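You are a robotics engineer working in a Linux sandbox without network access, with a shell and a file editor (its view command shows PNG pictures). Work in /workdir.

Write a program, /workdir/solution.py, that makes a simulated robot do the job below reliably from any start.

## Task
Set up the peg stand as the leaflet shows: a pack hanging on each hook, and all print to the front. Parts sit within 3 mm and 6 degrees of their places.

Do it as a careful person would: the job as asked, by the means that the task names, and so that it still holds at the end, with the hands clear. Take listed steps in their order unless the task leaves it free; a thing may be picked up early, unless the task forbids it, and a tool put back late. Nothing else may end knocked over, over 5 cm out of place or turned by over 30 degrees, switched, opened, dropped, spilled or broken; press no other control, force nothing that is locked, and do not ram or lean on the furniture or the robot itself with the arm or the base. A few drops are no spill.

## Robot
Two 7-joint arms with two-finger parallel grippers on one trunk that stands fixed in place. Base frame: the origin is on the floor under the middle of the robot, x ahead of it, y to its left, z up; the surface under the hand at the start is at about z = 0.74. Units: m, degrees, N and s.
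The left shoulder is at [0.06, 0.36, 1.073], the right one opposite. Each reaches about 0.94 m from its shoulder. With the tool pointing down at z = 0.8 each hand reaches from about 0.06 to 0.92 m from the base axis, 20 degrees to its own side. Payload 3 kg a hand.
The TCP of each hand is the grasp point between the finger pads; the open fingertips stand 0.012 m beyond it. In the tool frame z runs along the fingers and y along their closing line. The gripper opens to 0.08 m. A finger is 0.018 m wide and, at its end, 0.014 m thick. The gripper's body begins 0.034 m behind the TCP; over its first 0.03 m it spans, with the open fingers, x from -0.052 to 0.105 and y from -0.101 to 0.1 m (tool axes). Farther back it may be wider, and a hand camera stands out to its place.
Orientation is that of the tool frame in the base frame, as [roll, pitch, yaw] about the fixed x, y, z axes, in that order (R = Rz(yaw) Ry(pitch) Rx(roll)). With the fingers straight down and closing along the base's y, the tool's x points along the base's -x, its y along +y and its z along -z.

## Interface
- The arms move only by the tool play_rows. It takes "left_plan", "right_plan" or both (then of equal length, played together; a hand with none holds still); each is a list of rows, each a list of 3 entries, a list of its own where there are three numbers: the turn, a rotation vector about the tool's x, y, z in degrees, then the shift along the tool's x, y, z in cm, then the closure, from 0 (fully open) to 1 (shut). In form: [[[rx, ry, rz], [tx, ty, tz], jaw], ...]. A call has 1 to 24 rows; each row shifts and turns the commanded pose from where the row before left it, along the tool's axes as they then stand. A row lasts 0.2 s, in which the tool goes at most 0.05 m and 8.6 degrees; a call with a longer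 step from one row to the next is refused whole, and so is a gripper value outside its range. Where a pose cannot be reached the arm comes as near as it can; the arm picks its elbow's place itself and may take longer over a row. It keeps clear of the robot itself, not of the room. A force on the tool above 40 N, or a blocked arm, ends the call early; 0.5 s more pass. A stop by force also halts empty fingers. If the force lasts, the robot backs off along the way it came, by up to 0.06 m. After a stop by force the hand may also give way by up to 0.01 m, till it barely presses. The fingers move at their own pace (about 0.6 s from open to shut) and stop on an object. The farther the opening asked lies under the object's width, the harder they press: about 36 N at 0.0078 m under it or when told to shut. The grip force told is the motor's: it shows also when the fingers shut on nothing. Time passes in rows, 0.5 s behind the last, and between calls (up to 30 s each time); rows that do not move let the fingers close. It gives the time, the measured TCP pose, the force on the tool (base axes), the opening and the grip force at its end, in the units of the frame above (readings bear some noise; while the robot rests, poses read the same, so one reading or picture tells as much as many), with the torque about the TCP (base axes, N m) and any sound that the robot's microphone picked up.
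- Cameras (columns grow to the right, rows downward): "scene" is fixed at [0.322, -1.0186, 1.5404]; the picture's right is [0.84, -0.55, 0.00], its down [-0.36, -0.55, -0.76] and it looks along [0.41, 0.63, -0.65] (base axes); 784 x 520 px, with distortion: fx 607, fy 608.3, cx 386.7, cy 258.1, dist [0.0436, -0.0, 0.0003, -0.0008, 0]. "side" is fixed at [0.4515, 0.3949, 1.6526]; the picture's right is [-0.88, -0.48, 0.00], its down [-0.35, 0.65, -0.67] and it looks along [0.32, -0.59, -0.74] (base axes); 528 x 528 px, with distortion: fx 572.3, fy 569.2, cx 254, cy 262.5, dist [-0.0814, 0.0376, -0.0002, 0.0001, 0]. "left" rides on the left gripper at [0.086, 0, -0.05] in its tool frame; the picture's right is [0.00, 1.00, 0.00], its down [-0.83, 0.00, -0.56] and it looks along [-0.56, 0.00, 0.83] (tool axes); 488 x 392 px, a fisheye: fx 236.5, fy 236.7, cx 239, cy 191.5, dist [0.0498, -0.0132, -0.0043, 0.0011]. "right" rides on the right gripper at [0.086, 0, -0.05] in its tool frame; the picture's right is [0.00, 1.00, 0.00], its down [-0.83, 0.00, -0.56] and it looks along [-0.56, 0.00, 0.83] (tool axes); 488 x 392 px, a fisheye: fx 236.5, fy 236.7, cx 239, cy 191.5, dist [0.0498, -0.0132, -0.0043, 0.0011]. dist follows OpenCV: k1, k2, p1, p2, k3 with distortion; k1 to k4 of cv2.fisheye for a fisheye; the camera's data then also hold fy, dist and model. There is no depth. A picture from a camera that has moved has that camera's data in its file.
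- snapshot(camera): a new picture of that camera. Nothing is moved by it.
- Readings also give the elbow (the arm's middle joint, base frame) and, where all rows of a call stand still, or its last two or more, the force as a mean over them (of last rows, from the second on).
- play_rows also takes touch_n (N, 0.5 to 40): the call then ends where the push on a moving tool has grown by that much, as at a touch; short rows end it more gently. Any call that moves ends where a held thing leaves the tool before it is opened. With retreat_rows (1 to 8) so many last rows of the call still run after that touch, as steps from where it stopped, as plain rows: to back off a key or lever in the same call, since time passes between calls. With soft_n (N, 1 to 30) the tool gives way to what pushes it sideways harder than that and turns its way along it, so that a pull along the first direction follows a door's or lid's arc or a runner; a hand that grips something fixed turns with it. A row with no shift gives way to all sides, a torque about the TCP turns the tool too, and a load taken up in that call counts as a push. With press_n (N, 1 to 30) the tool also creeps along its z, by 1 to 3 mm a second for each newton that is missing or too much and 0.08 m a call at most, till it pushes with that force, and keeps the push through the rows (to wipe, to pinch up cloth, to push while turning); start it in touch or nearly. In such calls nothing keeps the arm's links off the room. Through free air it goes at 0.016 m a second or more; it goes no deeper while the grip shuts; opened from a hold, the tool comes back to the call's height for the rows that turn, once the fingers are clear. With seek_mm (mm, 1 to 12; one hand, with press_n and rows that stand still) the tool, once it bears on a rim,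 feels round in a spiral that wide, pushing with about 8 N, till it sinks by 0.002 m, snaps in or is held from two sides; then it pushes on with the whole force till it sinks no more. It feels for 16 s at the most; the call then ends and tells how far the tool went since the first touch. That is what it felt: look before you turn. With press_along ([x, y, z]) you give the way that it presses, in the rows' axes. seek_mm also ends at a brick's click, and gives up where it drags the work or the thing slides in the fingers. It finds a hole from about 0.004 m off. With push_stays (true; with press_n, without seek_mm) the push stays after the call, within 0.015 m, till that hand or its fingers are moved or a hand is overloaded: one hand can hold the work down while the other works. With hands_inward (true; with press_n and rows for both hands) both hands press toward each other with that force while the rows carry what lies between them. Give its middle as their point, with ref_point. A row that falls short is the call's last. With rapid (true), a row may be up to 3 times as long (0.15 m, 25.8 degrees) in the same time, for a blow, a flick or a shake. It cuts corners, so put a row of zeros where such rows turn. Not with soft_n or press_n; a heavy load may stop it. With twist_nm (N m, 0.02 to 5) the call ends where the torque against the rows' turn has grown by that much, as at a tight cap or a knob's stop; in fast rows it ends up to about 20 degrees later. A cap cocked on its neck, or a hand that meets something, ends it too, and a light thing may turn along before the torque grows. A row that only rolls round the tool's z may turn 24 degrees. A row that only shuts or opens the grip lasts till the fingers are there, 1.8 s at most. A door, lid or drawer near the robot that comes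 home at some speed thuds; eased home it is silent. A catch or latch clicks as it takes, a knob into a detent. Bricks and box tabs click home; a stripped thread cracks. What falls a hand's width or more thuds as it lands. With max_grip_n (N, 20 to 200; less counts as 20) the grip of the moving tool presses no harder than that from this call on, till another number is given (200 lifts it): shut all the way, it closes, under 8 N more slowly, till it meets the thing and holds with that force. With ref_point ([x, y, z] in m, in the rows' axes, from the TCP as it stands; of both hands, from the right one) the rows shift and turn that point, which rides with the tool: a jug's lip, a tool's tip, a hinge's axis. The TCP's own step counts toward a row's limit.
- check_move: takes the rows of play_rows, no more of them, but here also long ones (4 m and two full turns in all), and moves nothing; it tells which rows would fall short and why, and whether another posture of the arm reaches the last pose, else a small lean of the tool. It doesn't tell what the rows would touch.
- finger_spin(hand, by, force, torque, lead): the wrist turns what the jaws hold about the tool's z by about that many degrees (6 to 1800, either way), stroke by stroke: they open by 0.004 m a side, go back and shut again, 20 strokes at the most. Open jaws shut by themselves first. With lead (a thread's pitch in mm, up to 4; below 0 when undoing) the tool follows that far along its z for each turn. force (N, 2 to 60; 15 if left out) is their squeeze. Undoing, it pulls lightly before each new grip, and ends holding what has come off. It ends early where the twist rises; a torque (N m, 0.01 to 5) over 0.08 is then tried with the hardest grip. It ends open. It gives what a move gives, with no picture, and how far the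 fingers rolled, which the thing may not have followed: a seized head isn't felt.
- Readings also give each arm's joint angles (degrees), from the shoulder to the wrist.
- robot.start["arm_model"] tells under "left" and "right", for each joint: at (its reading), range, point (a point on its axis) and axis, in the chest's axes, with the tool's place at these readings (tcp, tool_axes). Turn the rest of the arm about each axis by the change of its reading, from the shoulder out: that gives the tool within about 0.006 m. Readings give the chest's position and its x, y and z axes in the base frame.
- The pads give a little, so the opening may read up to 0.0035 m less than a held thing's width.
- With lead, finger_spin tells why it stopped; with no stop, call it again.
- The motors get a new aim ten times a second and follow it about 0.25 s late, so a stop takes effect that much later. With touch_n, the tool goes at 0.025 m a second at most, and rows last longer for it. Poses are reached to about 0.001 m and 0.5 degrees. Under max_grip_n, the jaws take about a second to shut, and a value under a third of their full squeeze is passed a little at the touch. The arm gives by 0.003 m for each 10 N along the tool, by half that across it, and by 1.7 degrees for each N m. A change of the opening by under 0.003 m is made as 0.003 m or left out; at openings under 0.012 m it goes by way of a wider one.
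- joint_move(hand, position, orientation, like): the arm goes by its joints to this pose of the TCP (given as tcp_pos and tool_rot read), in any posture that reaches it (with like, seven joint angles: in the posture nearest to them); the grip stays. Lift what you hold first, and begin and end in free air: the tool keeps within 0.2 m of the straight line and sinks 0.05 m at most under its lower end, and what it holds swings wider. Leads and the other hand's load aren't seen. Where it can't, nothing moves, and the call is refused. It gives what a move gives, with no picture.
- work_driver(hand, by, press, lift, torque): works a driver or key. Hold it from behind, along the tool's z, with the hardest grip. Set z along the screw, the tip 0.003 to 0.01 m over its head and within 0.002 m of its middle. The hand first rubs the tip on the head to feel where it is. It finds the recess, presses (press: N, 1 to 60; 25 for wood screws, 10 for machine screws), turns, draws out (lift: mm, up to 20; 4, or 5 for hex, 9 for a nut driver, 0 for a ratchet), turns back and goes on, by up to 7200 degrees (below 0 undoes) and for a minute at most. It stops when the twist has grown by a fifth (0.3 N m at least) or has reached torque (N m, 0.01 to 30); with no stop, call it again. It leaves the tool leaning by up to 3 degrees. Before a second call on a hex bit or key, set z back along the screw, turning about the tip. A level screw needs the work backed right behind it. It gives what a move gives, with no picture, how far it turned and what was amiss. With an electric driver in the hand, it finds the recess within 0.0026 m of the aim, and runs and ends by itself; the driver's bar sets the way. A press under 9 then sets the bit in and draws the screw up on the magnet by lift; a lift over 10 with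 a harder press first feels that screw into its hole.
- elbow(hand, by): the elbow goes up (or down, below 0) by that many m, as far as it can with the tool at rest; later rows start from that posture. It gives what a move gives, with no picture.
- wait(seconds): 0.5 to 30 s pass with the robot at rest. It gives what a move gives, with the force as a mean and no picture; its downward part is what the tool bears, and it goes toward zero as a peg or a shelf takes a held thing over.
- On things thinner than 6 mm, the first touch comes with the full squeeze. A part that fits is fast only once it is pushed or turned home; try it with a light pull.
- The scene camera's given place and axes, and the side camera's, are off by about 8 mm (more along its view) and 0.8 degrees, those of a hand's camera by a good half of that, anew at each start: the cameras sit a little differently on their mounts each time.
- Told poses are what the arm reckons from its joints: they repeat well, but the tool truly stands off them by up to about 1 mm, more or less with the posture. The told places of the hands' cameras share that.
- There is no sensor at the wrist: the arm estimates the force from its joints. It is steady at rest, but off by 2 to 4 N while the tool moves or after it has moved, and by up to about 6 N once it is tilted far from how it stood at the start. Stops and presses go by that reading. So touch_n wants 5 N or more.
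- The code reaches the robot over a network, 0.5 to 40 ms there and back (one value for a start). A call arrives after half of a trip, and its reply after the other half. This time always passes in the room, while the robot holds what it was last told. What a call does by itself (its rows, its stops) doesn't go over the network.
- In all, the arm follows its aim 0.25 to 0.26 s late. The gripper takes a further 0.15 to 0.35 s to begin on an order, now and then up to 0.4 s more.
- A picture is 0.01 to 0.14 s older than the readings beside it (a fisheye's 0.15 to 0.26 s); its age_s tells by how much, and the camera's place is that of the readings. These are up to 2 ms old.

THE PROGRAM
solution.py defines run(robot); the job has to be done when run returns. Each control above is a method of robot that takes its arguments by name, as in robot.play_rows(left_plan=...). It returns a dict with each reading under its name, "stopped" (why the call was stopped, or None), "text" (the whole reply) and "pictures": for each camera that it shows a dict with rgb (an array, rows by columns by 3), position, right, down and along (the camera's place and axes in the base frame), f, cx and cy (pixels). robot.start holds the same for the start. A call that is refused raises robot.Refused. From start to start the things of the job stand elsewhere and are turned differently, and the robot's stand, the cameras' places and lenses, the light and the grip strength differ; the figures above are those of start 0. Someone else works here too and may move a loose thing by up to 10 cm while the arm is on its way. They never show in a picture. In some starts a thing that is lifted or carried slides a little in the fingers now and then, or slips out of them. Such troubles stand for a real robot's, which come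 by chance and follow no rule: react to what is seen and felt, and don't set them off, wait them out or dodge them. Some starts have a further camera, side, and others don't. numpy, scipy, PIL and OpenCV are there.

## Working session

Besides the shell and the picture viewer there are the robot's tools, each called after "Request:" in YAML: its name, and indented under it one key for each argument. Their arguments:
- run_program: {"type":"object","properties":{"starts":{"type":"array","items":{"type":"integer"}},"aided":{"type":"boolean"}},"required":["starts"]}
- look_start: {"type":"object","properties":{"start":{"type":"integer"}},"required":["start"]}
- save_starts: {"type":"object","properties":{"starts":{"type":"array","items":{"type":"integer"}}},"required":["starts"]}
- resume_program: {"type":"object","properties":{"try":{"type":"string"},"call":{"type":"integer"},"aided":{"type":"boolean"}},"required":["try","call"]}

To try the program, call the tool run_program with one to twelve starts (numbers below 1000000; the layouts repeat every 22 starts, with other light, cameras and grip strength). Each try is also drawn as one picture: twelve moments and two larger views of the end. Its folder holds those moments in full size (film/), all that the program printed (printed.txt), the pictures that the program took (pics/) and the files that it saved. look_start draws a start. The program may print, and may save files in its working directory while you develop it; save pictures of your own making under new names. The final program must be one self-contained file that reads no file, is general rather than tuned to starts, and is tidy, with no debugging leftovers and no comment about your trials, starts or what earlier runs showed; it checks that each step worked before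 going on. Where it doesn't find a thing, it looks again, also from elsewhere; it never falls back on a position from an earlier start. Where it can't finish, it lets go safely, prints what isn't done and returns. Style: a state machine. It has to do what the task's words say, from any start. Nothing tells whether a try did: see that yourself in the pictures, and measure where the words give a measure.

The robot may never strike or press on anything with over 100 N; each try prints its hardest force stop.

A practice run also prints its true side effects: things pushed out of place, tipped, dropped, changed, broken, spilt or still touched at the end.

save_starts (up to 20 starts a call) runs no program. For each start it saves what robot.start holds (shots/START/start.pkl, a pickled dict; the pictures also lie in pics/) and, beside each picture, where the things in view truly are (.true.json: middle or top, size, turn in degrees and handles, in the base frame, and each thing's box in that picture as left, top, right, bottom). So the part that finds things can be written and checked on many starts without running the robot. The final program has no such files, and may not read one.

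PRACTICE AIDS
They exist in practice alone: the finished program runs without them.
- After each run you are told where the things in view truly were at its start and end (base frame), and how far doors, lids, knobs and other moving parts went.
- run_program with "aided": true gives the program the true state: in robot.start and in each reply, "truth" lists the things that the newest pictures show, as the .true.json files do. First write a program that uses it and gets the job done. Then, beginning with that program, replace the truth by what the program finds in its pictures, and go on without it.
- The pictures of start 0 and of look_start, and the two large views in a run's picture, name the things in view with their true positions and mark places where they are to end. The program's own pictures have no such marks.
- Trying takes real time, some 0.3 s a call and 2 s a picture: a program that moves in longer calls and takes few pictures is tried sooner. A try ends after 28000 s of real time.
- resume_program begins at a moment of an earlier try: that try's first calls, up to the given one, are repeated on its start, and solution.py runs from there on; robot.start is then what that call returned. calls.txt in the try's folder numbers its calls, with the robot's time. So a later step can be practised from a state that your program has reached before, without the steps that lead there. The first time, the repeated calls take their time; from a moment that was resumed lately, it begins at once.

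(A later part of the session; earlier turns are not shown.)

```bash
cd /workdir && wc -l src/*.py
```

```text
   156 src/a_geometry.py
   192 src/b_shapes.py
   383 src/c_vision.py
   222 src/d_arm.py
   217 src/e_scene.py
   387 src/f_planner.py
   323 src/g_skills.py
   163 src/h_main.py
    80 src/x_base.py
    25 src/x_survey.py
    42 src/x_t1.py
    34 src/x_t2.py
    52 src/x_t3.py
    20 src/x_t4.py
    12 src/x_t5.py
   124 src/z_dev.py
  2432 total
```

```bash
cd /workdir && cat src/g_skills.py
```

```text
# ---------------------------------------------------------------- skills

PARKED = {"left": tool((0.42, 0.33, 1.10)), "right": tool((0.42, -0.5, 1.10))}
SURVEY_POSTS = {
    "right": [tool((0.55, -0.30, 1.07), 0, -5), tool((0.58, 0.07, 1.05), 15), tool((0.73, -0.13, 1.11), -70),
              tool((0.56, -0.63, 1.05), -5, -5), tool((0.74, -0.67, 1.09), 75)],
    "left": [tool((0.58, 0.08, 1.05), -15), tool((0.72, 0.21, 1.07), -75, 5), tool((0.68, -0.07, 1.07), 20)]}
GENTLE_GRIP, FULL_GRIP = 20, 200
BEFORE_FRAME = 140
HEADER_SIDESTEPS = [(0, 0), (0.4, 0), (-0.4, 0), (0, 0.6), (0, -0.6), (0.8, 0.3), (-0.8, -0.3), (0.4, -0.9), (-0.4, 0.9),
                    (1.3, 0), (-1.3, 0), (0, 0)]


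class Skills:
    """The steps that the job is made of. Each checks itself and raises Trouble where it fails."""

    def __init__(self, robot):
        self.left, self.right = self.arms = Arm(robot, "left"), Arm(robot, "right")
        self.left.other, self.right.other = self.right, self.left
        self.scene = Scene()
        self.planner = Planner(self.scene, self.arms)
        self.watcher = None

    # ---- getting about

    def try_travel(self, arm, goal):
        path = [goal] if self.scene.frame.pose is None else self.planner.path(arm, goal)
        if path:
            self.watcher = None
            arm.move(path, step=0.035, corners=False)
        return bool(path)

    def travel(self, arm, goal):
        if not self.try_travel(arm, goal):
            raise Trouble(f"the {arm.side} arm has no free path")

    def park(self, arm):
        if not arm.held and length(arm.pose[:3, 3] - PARKED[arm.side][:3, 3]) > 0.02:
            self.travel(arm, PARKED[arm.side])

    def withdraw(self, arm):
        """Bring the hand, with what it holds, out from among things."""
        near = Boxes.join([thing.solid for thing in self.scene.known(arm.held)] + [arm.other.solid])
        if self.planner.moving_parts(arm).at(arm.pose).clearance(near)[0] < 0.016:
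            arm.feel(arm.carrying(np.array(self.planner.way_out(arm.held)[1:])) if arm.held
                     else [backed(arm.pose, STAND_OFF)], step=0.005, touch=15)

    # ---- looking

    def survey(self, offset):
        """Look over the whole table, calibrate the cameras on the frame, and find all things."""
        scene, views = self.scene, {}
        for arm in (self.right, self.left):
            self.park(arm.other)
            views[arm] = [arm.look() for post in SURVEY_POSTS[arm.side] if self.try_travel(arm, moved(post, offset))]
        every = views[self.right] + views[self.left]
        if scene.frame.pose is None:
            scene.table = Table(every)
            if not scene.find(scene.frame, views[self.right]):
                return
            scene.measure({scene.frame: spread_of(10, 0.6, 0.2, 5)}, views[self.right], 8, calibrate=True)
            scene.measure({scene.frame: spread_of(0.3, 0.3, 0.05, 0.1)}, views[self.left], 8, calibrate=True)
        scene.update(every)

    def face(self, arm, points, distance, preference):
        """Go to the best place for seeing some points; tell whether one was reached."""
        return any(self.try_travel(arm, hand) for hand in self.planner.viewpoints(arm, points, distance, preference))

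    def look_around(self, points, distance, count):
        """Pictures of some points from different sides, by the nearer of the free hands."""
        middle = points.mean(0)
        arm = min(self.arms, key=lambda arm: length(middle - arm.kinematics.shoulder) + bool(arm.held))
        self.park(arm.other)
        views = []

        def preference(ways):
            taken = [unit(view.frame[:3, 3] - middle) for view in views]
            return 3 * abs(ways[:, 2] - 0.75) + sum(2.5 * ramp(ways @ way, 0.5, 1) for way in taken)

        for _ in range(count):
            if self.face(arm, points, distance, preference):
                views.append(arm.look())
        return views

    def watch(self, arm, *later_poses):
        """A hand sees what it holds edge-on, so the other hand is brought to look from the side."""
        thing, closing = arm.held, arm.pose[:3, 1]
        points = transform(np.array([thing.pose, *later_poses]), thing.shape.points[::12]).reshape(-1, 3)
        if not arm.other.held and self.face(arm.other, points, 0.14 + thing.shape.radius, lambda ways: (
                4 * ramp(abs(ways @ closing), 0.85, 0.2) + 4 * ramp(ways[:, 2], 0.5, 0.2))):
            self.watcher = arm.other

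    def looks(self, arm):
        return [arm.look()] + ([self.watcher.look()] if self.watcher is arm.other else [])

    def inspect(self, arm, base=None):
        """Measure how the held thing sits in the hand, and with it the thing that it is to go on."""
        scene, thing, views = self.scene, arm.held, self.looks(arm)
        if base:
            expected = base.pose
            scene.measure({base: SURE}, views)
            if not is_near(base, expected, 8, 4):
                raise Trouble(f"the {base.name} has moved")
        if scene.is_in_sight(thing, views):
            if not (scene.follow(thing, views, arm.slack) or scene.follow(thing, views, 4 * arm.slack)):
                raise Trouble(f"the {thing.name} can't be made out in the hand")
            if base:
                scene.measure({thing: arm.slack, base: SURE}, views, 2)
            arm.hold(thing)
        return views

    def align(self, arm, base, relative):
        """Bring the held thing to a pose that is given in the axes of another thing."""
        for _ in range(3):
            self.inspect(arm, base)
            goal = base.pose @ relative
            close = is_near(arm.held, goal, 3, 3)
            if not is_near(arm.held, goal, 15, 12):
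                break
            arm.move([arm.carrying(goal)], step=0.005)
            if close:
                return
        raise Trouble(f"the {arm.held.name} keeps moving in the hand")

    # ---- taking

    def grasp(self, thing, step, views=()):
        """Come round a thing, looking again on the way, and shut the fingers on it."""
        arm, grasp, planned = step.arm, step.grasp, thing.pose
        views = list(views)

        def hand():
            return leant(thing.pose @ grasp.pose, step.site.lean)

        def look_again():
            views.insert(0, arm.look())
            if not self.scene.follow(thing, views, thing.carrier.slack if thing.carrier else STILL):
                if not thing.carrier:
                    thing.lose()
                raise Trouble(f"the {thing.name} is not where it was")
            if thing.carrier:
                thing.carrier.hold(thing)
            if not is_near(thing, planned, 10, 10):
                raise Trouble(f"the {thing.name} has moved")
            if len(views) == 1 and self.scene.drop_missing(views):
                raise Trouble("something has been moved")

        arm.grasp = grasp
        arm.jaws(grasp.opening)
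        self.travel(arm, backed(hand(), STAND_OFF))
        for here, there in ((STAND_OFF, 0.025), (0.025, 0)):
            look_again()
            arm.move([backed(hand(), here)])
            if arm.feel([backed(hand(), there)], step=0.005) and length(arm.pose[:3, 3] - hand()[:3, 3]) > 3 * MM:
                raise Trouble(f"the fingers met something on the way to the {thing.name}")
        look_again()
        arm.push([hand()])
        askew = angle_between(step.site.lean, np.eye(3)) > 1
        delicate = thing in self.scene.packs or grasp.width > 0.06 or askew
        arm.jaws(0, max_grip_n=GENTLE_GRIP if delicate else FULL_GRIP)
        if not max(grasp.width - 5 * MM, 0.6 * MM) < arm.width < grasp.width + 4 * MM:
            arm.jaws(grasp.opening)
            raise Trouble(f"the fingers didn't get hold of the {thing.name}")
        arm.hold(thing)

    def pick(self, thing, step):
        arm = step.arm
        self.park(arm.other)
        self.grasp(thing, step)
        start = arm.aim
        way = [moved(start, place[:3, 3] - thing.pose[:3, 3]) for place in self.planner.way_out(thing)[1:]]
        if arm.feel(way, step=0.004, touch=14):
            arm.feel([start])
            arm.let_go()
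            raise Trouble(f"the {thing.name} is stuck")
        thing.pose = arm.clamped(thing.pose)
        if thing is self.scene.header and arm.grasp.width < 0.06:
            arm.hold(thing)
            arm.jaws(0, max_grip_n=FULL_GRIP)
        arm.hold(thing)

    def hand_over(self, thing, step):
        giver, taker = thing.carrier, step.arm
        self.park(taker)
        self.travel(giver, giver.carrying(step.site.way[0]))
        self.watch(giver)
        views = self.inspect(giver)
        if not is_near(thing, step.site.way[0], 10, 6):
            raise Trouble(f"the {thing.name} has slid in the fingers")
        self.grasp(thing, step, views)
        self.release(giver)

    # ---- putting

    def release(self, arm):
        arm.let_go()
        arm.feel([backed(arm.aim, STAND_OFF)], step=0.005, touch=15)

    def put(self, thing, site):
        """Bring the held thing to a site, let go there and draw back. The frame is neared from its front."""
        arm, scene = thing.carrier, self.scene
        base = scene.rack if site.kind == "rack" else scene.frame
        way, grip = inverse(base.pose) @ np.array(site.way), arm.grip
        self.park(arm.other)
        if site.kind in ("bar", "posts"):
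            self.try_travel(arm, arm.carrying(base.pose @ shift(-BEFORE_FRAME, 0, 0) @ way[-1]))
        self.travel(arm, arm.carrying(site.way[-1]))
        self.watch(arm, site.way[0])
        if scene.drop_missing(self.inspect(arm)):
            raise Trouble("something has been moved")
        if length(arm.grip[:3, 3] - grip[:3, 3]) > 2 * MM or angle_between(arm.grip, grip) > 3:
            if np.isinf(self.planner.costs_as_held(arm, [site])[0]):
                raise Trouble(f"the {thing.name} has slid in the fingers")
        if site.kind == "table":
            self.set_down(arm, site.way)
        elif site.kind == "prong":
            self.hang_pack(arm, way)
        elif site.kind == "posts":
            self.insert_header(arm, way)
        else:
            self.seat_hook(arm, base, way)
        self.release(arm)
        return arm

    def set_down(self, arm, way):
        arm.move([arm.carrying(way[-1]), arm.carrying(moved(way[0], 12 * MM * Z))])
        arm.feel([arm.carrying(moved(way[0], -1.5 * MM * Z))], step=0.002, touch=6)
        if arm.held.pose[2, 3] - way[0][2, 3] > 5 * MM:
            raise Trouble(f"the {arm.held.name} came down on something")

    def seat_hook(self, arm, base, way):
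        """Put the longer front plate over the edge first, draw it up to the edge, then go down between the studs."""
        hook, seat, offset = arm.held, way[0], np.zeros(3)
        sidesteps = iter([1.3, -2.6, 3.7, -4.8])

        def hands(*corners):
            return [arm.carrying(base.pose @ seat @ shift(*offset + [x, 0, height])) for x, height in corners]

        def height_now():
            return (inverse(base.pose @ seat) @ hook.pose)[2, 3] / MM

        self.align(arm, base, seat @ shift(-2, 0, LIFT))
        if arm.feel(hands((-2, 25)), step=0.002, touch=7):
            raise Trouble("the hook came down on the edge")
        self.align(arm, base, seat @ shift(-1, 0, 24))
        for _ in range(6):
            start = min(height_now() + 3, 24)
            arm.push(hands((0, start)) if start < 16 else hands((0.7, 24)), step=0.003)
            arm.feel(hands((0, -2)) if start < 16 else hands((0.7, 15), (0, 13), (0, -2)), step=0.0015, touch=10)
            self.inspect(arm)
            if height_now() < 3.5:
                return
            arm.push([moved(arm.pose, 3 * MM * Z)], step=0.003)
            offset += [0.7, 0, 0] if height_now() > 17 else [0, next(sidesteps, 0), 0]
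        raise Trouble("the hook doesn't go down on its seat")

    def hang_pack(self, arm, way):
        frame = self.scene.frame
        self.align(arm, frame, way[-1])
        if arm.feel(arm.carrying(frame.pose @ way[-2:0:-1]), step=0.005):
            raise Trouble(f"the {arm.held.name} caught on the hook")
        self.align(arm, frame, way[1])
        arm.feel([arm.carrying(frame.pose @ way[0])], step=0.002)

    def insert_header(self, arm, way):
        """Come down on the posts. Where an end stays on its rim, ease off and try a little to the side."""
        frame, header, seat = self.scene.frame, arm.held, way[0]
        self.align(arm, frame, way[-1])
        for back, left in HEADER_SIDESTEPS:
            now = inverse(frame.pose @ seat) @ header.pose
            height, slope = now[2, 3] / MM, now[2, 1]
            higher_end = height + HEADER_HALF * abs(slope)
            if higher_end < 2.5:
                return
            if abs(slope) > 0.8 * DEG:
                left = -0.4 * np.sign(slope)
            aim = frame.pose @ seat @ shift(back * (higher_end > 11), left, 0)
            arm.push([arm.carrying(aim @ shift(0, 0, min(height + 2, 20)) @ about(X, slope / DEG))], step=0.003)
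            arm.feel([arm.carrying(aim @ shift(0, 0, -1.5))], step=0.0015, touch=6)
            self.inspect(arm, frame)
        raise Trouble("the header doesn't go into its slots")

    def lay_aside(self, arm):
        """Put the held thing on a free spot of the table, as it is held, and let go."""
        self.withdraw(arm)
        for site in self.planner.lay_downs(arm):
            if self.try_travel(arm, arm.carrying(site.way[-1])):
                break
        lowest = self.planner.moving_parts(arm).at(arm.pose).lowest()
        arm.feel([moved(arm.pose, (TABLE_Z - lowest) * Z)], step=0.003, touch=6)
        self.release(arm)

    def check(self, thing, arm):
        """See where a thing is that the hand has just let go of."""
        scene, views = self.scene, self.looks(arm)
        if not scene.follow(thing, views, FREE):
            thing.lose()
            raise Trouble(f"the {thing.name} didn't stay where it was put")
        if scene.is_over_frame(thing):
            scene.measure({thing: FREE, scene.frame: SURE}, views)

    def examine(self, things, distance, count):
        """Measure things again from several sides."""
        scene = self.scene
        views = self.look_around(np.concatenate([transform(thing.pose, thing.shape.corners[::3]) for thing in things]),
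                                 distance, count)
        if views:
            scene.measure({scene.frame: 3 * SURE}, views, 6)
            for thing in things:
                scene.follow(thing, views, FREE)
            scene.update(views)
            scene.measure({thing: FREE / 3 for thing in things if thing.pose is not None} | {scene.frame: SURE}, views, 3)
        return bool(views)

    def search(self, thing, radius):
        """Look for a lost thing round the place where it was last."""
        middle = transform(thing.last_pose, thing.shape.middle[None])[0] * [1, 1, 0] + (TABLE_Z + 0.03) * Z
        ring = radius * np.array([X, -X, Y, -Y, 0 * Z])
        views = self.look_around(middle + ring, 0.15 + 1.2 * radius, 3)
        if views:
            self.scene.update(views)
```

```bash
cd /workdir && cat src/h_main.py src/d_arm.py
```

```text
# ---------------------------------------------------------------- the state machine

State = Enum("State", "SURVEY CHOOSE SEARCH PLAN PICK HAND_OVER PUT CHECK REVIEW RECOVER GIVE_UP FINISH DONE")
Task = namedtuple("Task", "thing slot")

SURVEY_OFFSETS = np.array([[0, 0, 0], [-0.05, 0.06, 0.02], [0.02, -0.06, 0.03], [-0.09, 0, 0]])
SEARCH_RADII = (0.09, 0.18)
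MOST_TROUBLES = 12
MOST_PLANS = 40


class Job:
    """Runs the skills in the leaflet's order. Each handler returns the next state."""

    def __init__(self, robot):
        self.robot = robot
        self.skills = Skills(robot)
        self.scene, self.planner = self.skills.scene, self.skills.planner
        self.task = self.step = self.putter = None
        self.counts = Counter()

    def run(self, state=State.SURVEY):
        while state is not State.DONE:
            try:
                state = getattr(self, state.name.lower())()
            except (Trouble, self.robot.Refused) as trouble:
                print(f"{state.name}: {trouble}")
                state = self.after_trouble(state)

    def after_trouble(self, state):
        if state in (State.PICK, State.HAND_OVER, State.PUT):
            self.planner.shun(self.task.thing, self.step)
        if state is State.FINISH:
            return State.DONE
        if state is State.GIVE_UP:
            return State.FINISH
        return State.RECOVER if self.count("trouble") <= MOST_TROUBLES else State.GIVE_UP

    def count(self, what):
        """How often this has now happened in the present task."""
        self.counts[what, self.task] += 1
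        return self.counts[what, self.task]

    def open_tasks(self):
        """What is not in its place: the hooks from the right, the packs from the left, the header."""
        scene, tasks = self.scene, []
        hung = [is_near(pack, scene.pack_place(slot), 3, 6) and not pack.carrier for slot, pack in enumerate(scene.packs)]
        spare = [hook for hook in scene.hooks if hook not in map(scene.hook_in, range(3))]
        for slot in (2, 1, 0):
            if not scene.hook_in(slot) and all(scene.hanging_slot(pack) != slot for pack in scene.known()):
                spare.sort(key=lambda hook: -1 if hook.carrier else np.inf if hook.pose is None
                           else length(hook.middle - scene.hook_place(slot)[:3, 3]))
                tasks.append(Task(spare.pop(0), slot))
        tasks += [Task(pack, slot) for slot, pack in enumerate(scene.packs) if not hung[slot]]
        if scene.header.carrier or not is_near(scene.header, scene.header_place(), 3, 6):
            tasks.append(Task(scene.header, None))
        return tasks

    # ---- states

    def survey(self):
        done = self.count("survey") - 1
        if done == len(SURVEY_OFFSETS):
            return State.GIVE_UP
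        self.skills.survey(SURVEY_OFFSETS[done])
        return State.SURVEY if self.scene.frame.pose is None else State.CHOOSE

    def choose(self):
        if self.scene.frame.pose is None:
            return State.SURVEY
        tasks = self.open_tasks()
        if not tasks:
            return State.REVIEW
        self.task = next((task for task in tasks if task.thing.carrier), tasks[0])
        return State.SEARCH if self.task.thing.pose is None or self.newly_lost() else State.PLAN

    def newly_lost(self):
        return [thing for thing in self.scene.things
                if thing.pose is None and thing.last_pose is not None and self.counts[thing] < len(SEARCH_RADII)]

    def search(self):
        for thing in self.newly_lost():
            self.counts[thing] += 1
            self.skills.search(thing, SEARCH_RADII[self.counts[thing] - 1])
            if thing.pose is not None:
                self.counts[thing] = 0
            return State.CHOOSE
        return State.SURVEY

    def plan(self):
        if self.count("plan") > MOST_PLANS:
            return State.GIVE_UP
        thing = self.task.thing
        steps = self.planner.route(thing, self.planner.goals(*self.task))
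        if not steps:
            if self.count("no way") > 2:
                return State.GIVE_UP
            raise Trouble(f"there is no way to put the {thing.name} in its place")
        self.step = steps[0]
        return {"origin": State.PICK, "hand-over": State.HAND_OVER}.get(self.step.site.kind, State.PUT)

    def pick(self):
        self.skills.pick(self.task.thing, self.step)
        return State.PLAN

    def hand_over(self):
        self.skills.hand_over(self.task.thing, self.step)
        return State.PLAN

    def put(self):
        self.putter = self.skills.put(self.task.thing, self.step.site)
        return State.CHECK

    def check(self):
        thing = self.task.thing
        self.skills.check(thing, self.putter)
        if self.step.grasp is None and thing in [task.thing for task in self.open_tasks()]:
            self.skills.examine([thing], 0.18, 2)
        return State.CHOOSE

    def review(self):
        if not self.skills.examine([part for part in self.scene.parts if part.pose is not None], 0.27, 2):
            raise Trouble("there is no place to look at the stand from")
        return State.CHOOSE if self.open_tasks() else State.FINISH

    def recover(self):
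        for arm in self.skills.arms:
            if self.scene.frame.pose is not None:
                self.skills.withdraw(arm)
        thing = self.task and self.task.thing
        if thing and thing.carrier:
            if self.count("trouble in hand") % 3:
                self.skills.watch(thing.carrier)
                self.skills.inspect(thing.carrier)
            else:
                self.skills.lay_aside(thing.carrier)
                thing.lose()
        elif thing and thing.pose is not None:
            self.skills.examine([thing], 0.2, 2)
        return State.CHOOSE

    def give_up(self):
        for arm in self.skills.arms:
            if arm.held:
                self.skills.lay_aside(arm)
        return State.FINISH

    def finish(self):
        if self.scene.frame.pose is None:
            print("Not done: the frame was not found.")
        elif self.open_tasks():
            print("Not in place:", ", ".join(task.thing.name for task in self.open_tasks()))
        else:
            print("The stand is set up.")
        for arm in self.skills.arms:
            self.skills.park(arm)
        return State.DONE


def run(robot):
    Job(robot).run()


# ---------------------------------------------------------------- arms

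class Trouble(Exception):
    """A step didn't go as planned."""


DOWN = pose(np.diag([-1.0, 1.0, -1.0]))
FULL_OPENING = 0.08


def tool(place, yaw=0, tilt=0):
    """The hand pointing down, its fingers swung by tilt towards the direction yaw."""
    return moved(about(Z, yaw) @ about(Y, -tilt) @ DOWN, np.array(place, float))


def backed(hand, distance):
    return hand @ pose(place=[0, 0, -distance])


class Kinematics:
    """The arm's joints, for telling beforehand which poses it reaches with ease."""

    def __init__(self, model, chest):
        self.zero, self.limits = np.array(model["at"]) * DEG, np.array(model["range"]) * DEG
        self.points = transform(chest, np.array(model["point"]))
        self.axes = unit(np.array(model["axis"]) @ chest[:3, :3].T)
        self.hand = chest @ pose(turn(turn_vector(np.array(model["tool_axes"]).T)), model["tcp"])
        self.shoulder = self.points[0]
        self.span = length(self.points[3] - self.shoulder) + length(self.points[5] - self.points[3])
        self.cross = np.cross(np.eye(3), self.axes[:, None])

    def forward(self, joints):
        """The hand's poses, and a point on and the direction of each joint's axis."""
        rotation, place = np.tile(np.eye(3), (len(joints), 1, 1)), np.zeros((len(joints), 3))
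        points, axes = [], []
        for angle, point, axis, cross in zip((joints - self.zero).T[..., None, None], self.points, self.axes, self.cross):
            points.append(rotation @ point + place)
            axes.append(rotation @ axis)
            rotation = rotation @ (np.eye(3) + np.sin(angle) * cross + (1 - np.cos(angle)) * cross @ cross)
            place = points[-1] - rotation @ point
        return pose(rotation, place) @ self.hand, np.stack(points, 1), np.stack(axes, 1)

    def may_reach(self, hands):
        return length(hands[..., :3, 3] - 0.207 * hands[..., :3, 2] - self.shoulder) < self.span + 0.09

    def _first_guess(self, hands):
        wrist = hands[:, :3, 3] - 0.207 * hands[:, :3, 2] - self.shoulder
        joints = np.tile(np.array([0, 15, 0, 100, 0, 65, 0]) * DEG, (len(hands), 1))
        joints[:, 0] = np.arctan2(wrist[:, 1], wrist[:, 0])
        guess, _, axes = self.forward(joints)
        upright = turn(swing(hands[:, :3, 2], guess[:, :3, 2])) @ hands[:, :3, :3]
        joints[:, 6] = (turn_vector(upright @ np.swapaxes(guess[:, :3, :3], 1, 2)) * axes[:, 6]).sum(1)
        return joints

    def solve(self, hands, seeds=None):
        """Joint angles with the elbow up, and how awkward each pose is (infinite: out of reach)."""
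        joints = self._first_guess(hands) if seeds is None else seeds.copy()
        freedom = np.array([1, 1, 0.3, 1, 1, 1, 1])
        for _ in range(26):
            now, points, axes = self.forward(joints)
            error = np.hstack([hands[:, :3, 3] - now[:, :3, 3], 0.3 * turn_vector(hands @ inverse(now))])
            columns = np.concatenate([np.cross(axes, now[:, None, :3, 3] - points), 0.3 * axes], -1) * freedom[:, None]
            damping = 0.2 * np.minimum(length(error), 0.08) + 1e-5
            normal = np.swapaxes(columns, 1, 2) @ columns + np.eye(6) * damping[:, None, None]
            step = (columns @ np.linalg.solve(normal, error[..., None]))[..., 0] * freedom
            joints += step / np.maximum(abs(step).max(1, keepdims=True) / 0.4, 1)
            joints[:, :6] = np.clip(joints[:, :6], self.limits[:6, 0], self.limits[:6, 1])
            joints[:, 3] = np.maximum(joints[:, 3], 24 * DEG)
        if seeds is None:
            joints[:, 6] = (joints[:, 6] - self.limits[6].mean() + math.pi) % (2 * math.pi) + self.limits[6].mean() - math.pi
        spare_reach = self.span - length(points[:, 5] - self.shoulder)
        spare_turn = np.minimum(joints - self.limits[:, 0], self.limits[:, 1] - joints).min(1) / DEG
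        strain = (ramp(spare_reach, 0.03, 0) + ramp(spare_reach, 0.008, 0) + ramp(spare_turn, 25, 5) + 0.7 * ramp(joints[:, 5] / DEG, 20, 0)
                  + 0.7 * ramp(abs(joints[:, 4]) / DEG, 60, 120))
        return joints, np.where((length(error) < 0.5 * MM) & (spare_reach > 1.5 * MM) & (spare_turn > 5), strain, np.inf)

    def limbs(self, joints):
        """Boxes round the forearm and the wrist."""
        _, points, axes = self.forward(joints)
        wrist, across = points[:, 5], axes[:, 5]
        offset = points[:, 6] - wrist
        offset = unit(offset - (offset * axes[:, 6]).sum(1, keepdims=True) * axes[:, 6])
        frames = [pose(np.stack([way, across, np.cross(way, across)], -1), wrist + way * ahead)
                  for way, ahead in ((axes[:, 4], -0.16), (offset, 0.044))]
        return Boxes(np.stack(frames, 1), np.array([[0.21, 0.1, 0.055], [0.09, 0.06, 0.06]]))


class Arm:
    """One arm: its readings, its moves, its camera and what it holds."""

    def __init__(self, robot, side):
        start = robot.start
        self.robot, self.side = robot, side
        self.kinematics = Kinematics(start["arm_model"][side], pose(np.array(start["chest axes"]).T, start["chest position"]))
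        self.held = self.grasp = self.grip = self.held_width = None
        self.camera = self.other = None
        self.read(start)
        self.aim, self.closure = self.pose, 0.0

    def read(self, reply):
        rotation = Rotation.from_euler("xyz", reply[self.side + "_tool_rot"], degrees=True).as_matrix()
        self.pose = pose(rotation, reply[self.side + "_tcp_pos"])
        self.joints = np.array(reply[self.side + "_joint angles"]) * DEG
        self.width = reply[self.side + "_gripper_width"]
        self.force = np.array(reply[self.side + "_contact_force"])
        if self.held:
            self.held.pose = self.pose @ self.grip

    @property
    def solid(self):
        limbs = self.kinematics.limbs(self.joints[None])
        return Boxes.join([hand_boxes(self.width).at(self.pose), Boxes(limbs.poses[0], limbs.halves)])

    def hold(self, thing):
        """Note that the thing, where it is now, rides with this hand."""
        if self.held is not thing:
            self.held_width = self.width
        self.held, self.grip, thing.carrier = thing, inverse(self.pose) @ thing.pose, self

    def _unhold(self):
        thing, self.held = self.held, None
        thing.carrier = self.other if self.other.held is thing else None
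        return thing

    def clamped(self, frame):
        """The nearest pose of the held thing that lies flat between the pads."""
        meant, closing, tcp = frame @ self.grasp.pose, self.pose[:3, 1], self.pose[:3, 3]
        flat = nudged(frame, np.r_[0, 0, 0, swing(meant[:3, 1], closing)], tcp)
        return moved(flat, closing * (closing @ (tcp - (flat @ self.grasp.pose)[:3, 3])))

    def may_hold(self, frame):
        """Whether the held thing can have slid to this pose."""
        return length((frame @ inverse(self.grip))[:3, 3] - self.pose[:3, 3]) < 12 * MM

    @property
    def slack(self):
        """How far the held thing may have moved: it slides down between the pads and turns there."""
        closing, lever = self.pose[:3, 1], self.held.middle - self.pose[:3, 3]
        slides = [np.r_[(Z - closing * closing[2]) * 4 * MM, 0, 0, 0], np.r_[np.cross(closing, lever), closing] * 3 * DEG]
        return np.linalg.cholesky(sum(np.outer(slide, slide) for slide in slides) + spread_of(0.4, 0.4, 0.3, 0.3) ** 2)

    def carrying(self, thing_poses):
        """The hand's poses that put the held thing at those poses."""
        return thing_poses @ inverse(self.grip)

    def _play(self, rows, **options):
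        reply = self.robot.play_rows(**{self.side + "_plan": rows}, **options)
        self.read(reply)
        if reply["stopped"]:
            self.aim = self.pose
        if self.held and ("left the tool" in (reply["stopped"] or "") or self.width < 0.5 * self.held_width):
            thing = self._unhold()
            if not thing.carrier:
                thing.lose()
            raise Trouble(f"the {thing.name} slipped out of the fingers")
        return reply["stopped"]

    def _still_row(self):
        return [[0, 0, 0], [0, 0, 0], self.closure]

    def _rows(self, hands, step, corners):
        rows, last = [], self.aim
        for hand in hands:
            rotation, offset = turn_vector(inverse(last) @ hand), hand[:3, 3] - last[:3, 3]
            count = math.ceil(max(length(offset) / step, length(rotation) / min(8 * DEG, 5 * step), 1e-6))
            for k in range(count):
                axes = last[:3, :3] @ turn(rotation * k / count)
                rows.append([(rotation / count / DEG).tolist(), (offset @ axes / count * 100).tolist(), self.closure])
            if corners:
                rows.append(self._still_row())
            last = hand
        return rows

    def feel(self, hands, step=0.004, touch=8):
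        """Go slowly through these poses till a touch; tell whether there was one."""
        rows = self._rows(hands, step, corners=False)
        for first in range(0, len(rows), 24):
            if self._play(rows[first:first + 24], touch_n=touch):
                return True
        self.aim = hands[-1]
        return False

    def push(self, hands, step=0.01, corners=True):
        """Go through these poses, also against a light contact."""
        rows = self._rows(hands, step, corners)
        for first in range(0, len(rows), 24):
            stopped = self._play(rows[first:first + 24])
            if stopped:
                raise Trouble(f"the {self.side} arm was stopped: {stopped}")
        self.aim = hands[-1]

    def move(self, hands, step=0.01, corners=True):
        """Go through these poses in free air, and see that the last one is reached."""
        goal = hands[-1]
        for _ in range(3):
            self.push(hands, step, corners)
            error = self.pose[:3, 3] - goal[:3, 3]
            if length(error) < 2 * MM and angle_between(self.pose, goal) < 0.8:
                self.aim = nudged(goal, 0.35 * np.r_[error, turn_vector(self.pose @ inverse(goal))], goal[:3, 3])
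                return
            self.aim, hands = self.pose, [goal]
            if length(error) > 0.03 or angle_between(self.pose, goal) > 10:
                break
        if length(error) > 4 * MM or angle_between(self.pose, goal) > 2:
            raise Trouble(f"the {self.side} arm fell short of a pose")

    def jaws(self, width, **options):
        self.closure = float(np.clip(1 - width / FULL_OPENING, 0, 1))
        self._play([self._still_row()] * 3, **options)

    def let_go(self):
        self._unhold()
        self.jaws(self.grasp.opening)

    def look(self):
        """A picture from the hand's camera, once the hand has come to rest."""
        self._play([self._still_row()])
        picture = self.robot.snapshot(camera=self.side)["pictures"][self.side]
        self.camera = self.camera or Camera(picture, self.pose)
        return View(self.camera, picture["rgb"], self.pose, Boxes.join([finger_boxes(self.width).at(self.pose), self.other.solid]))
```

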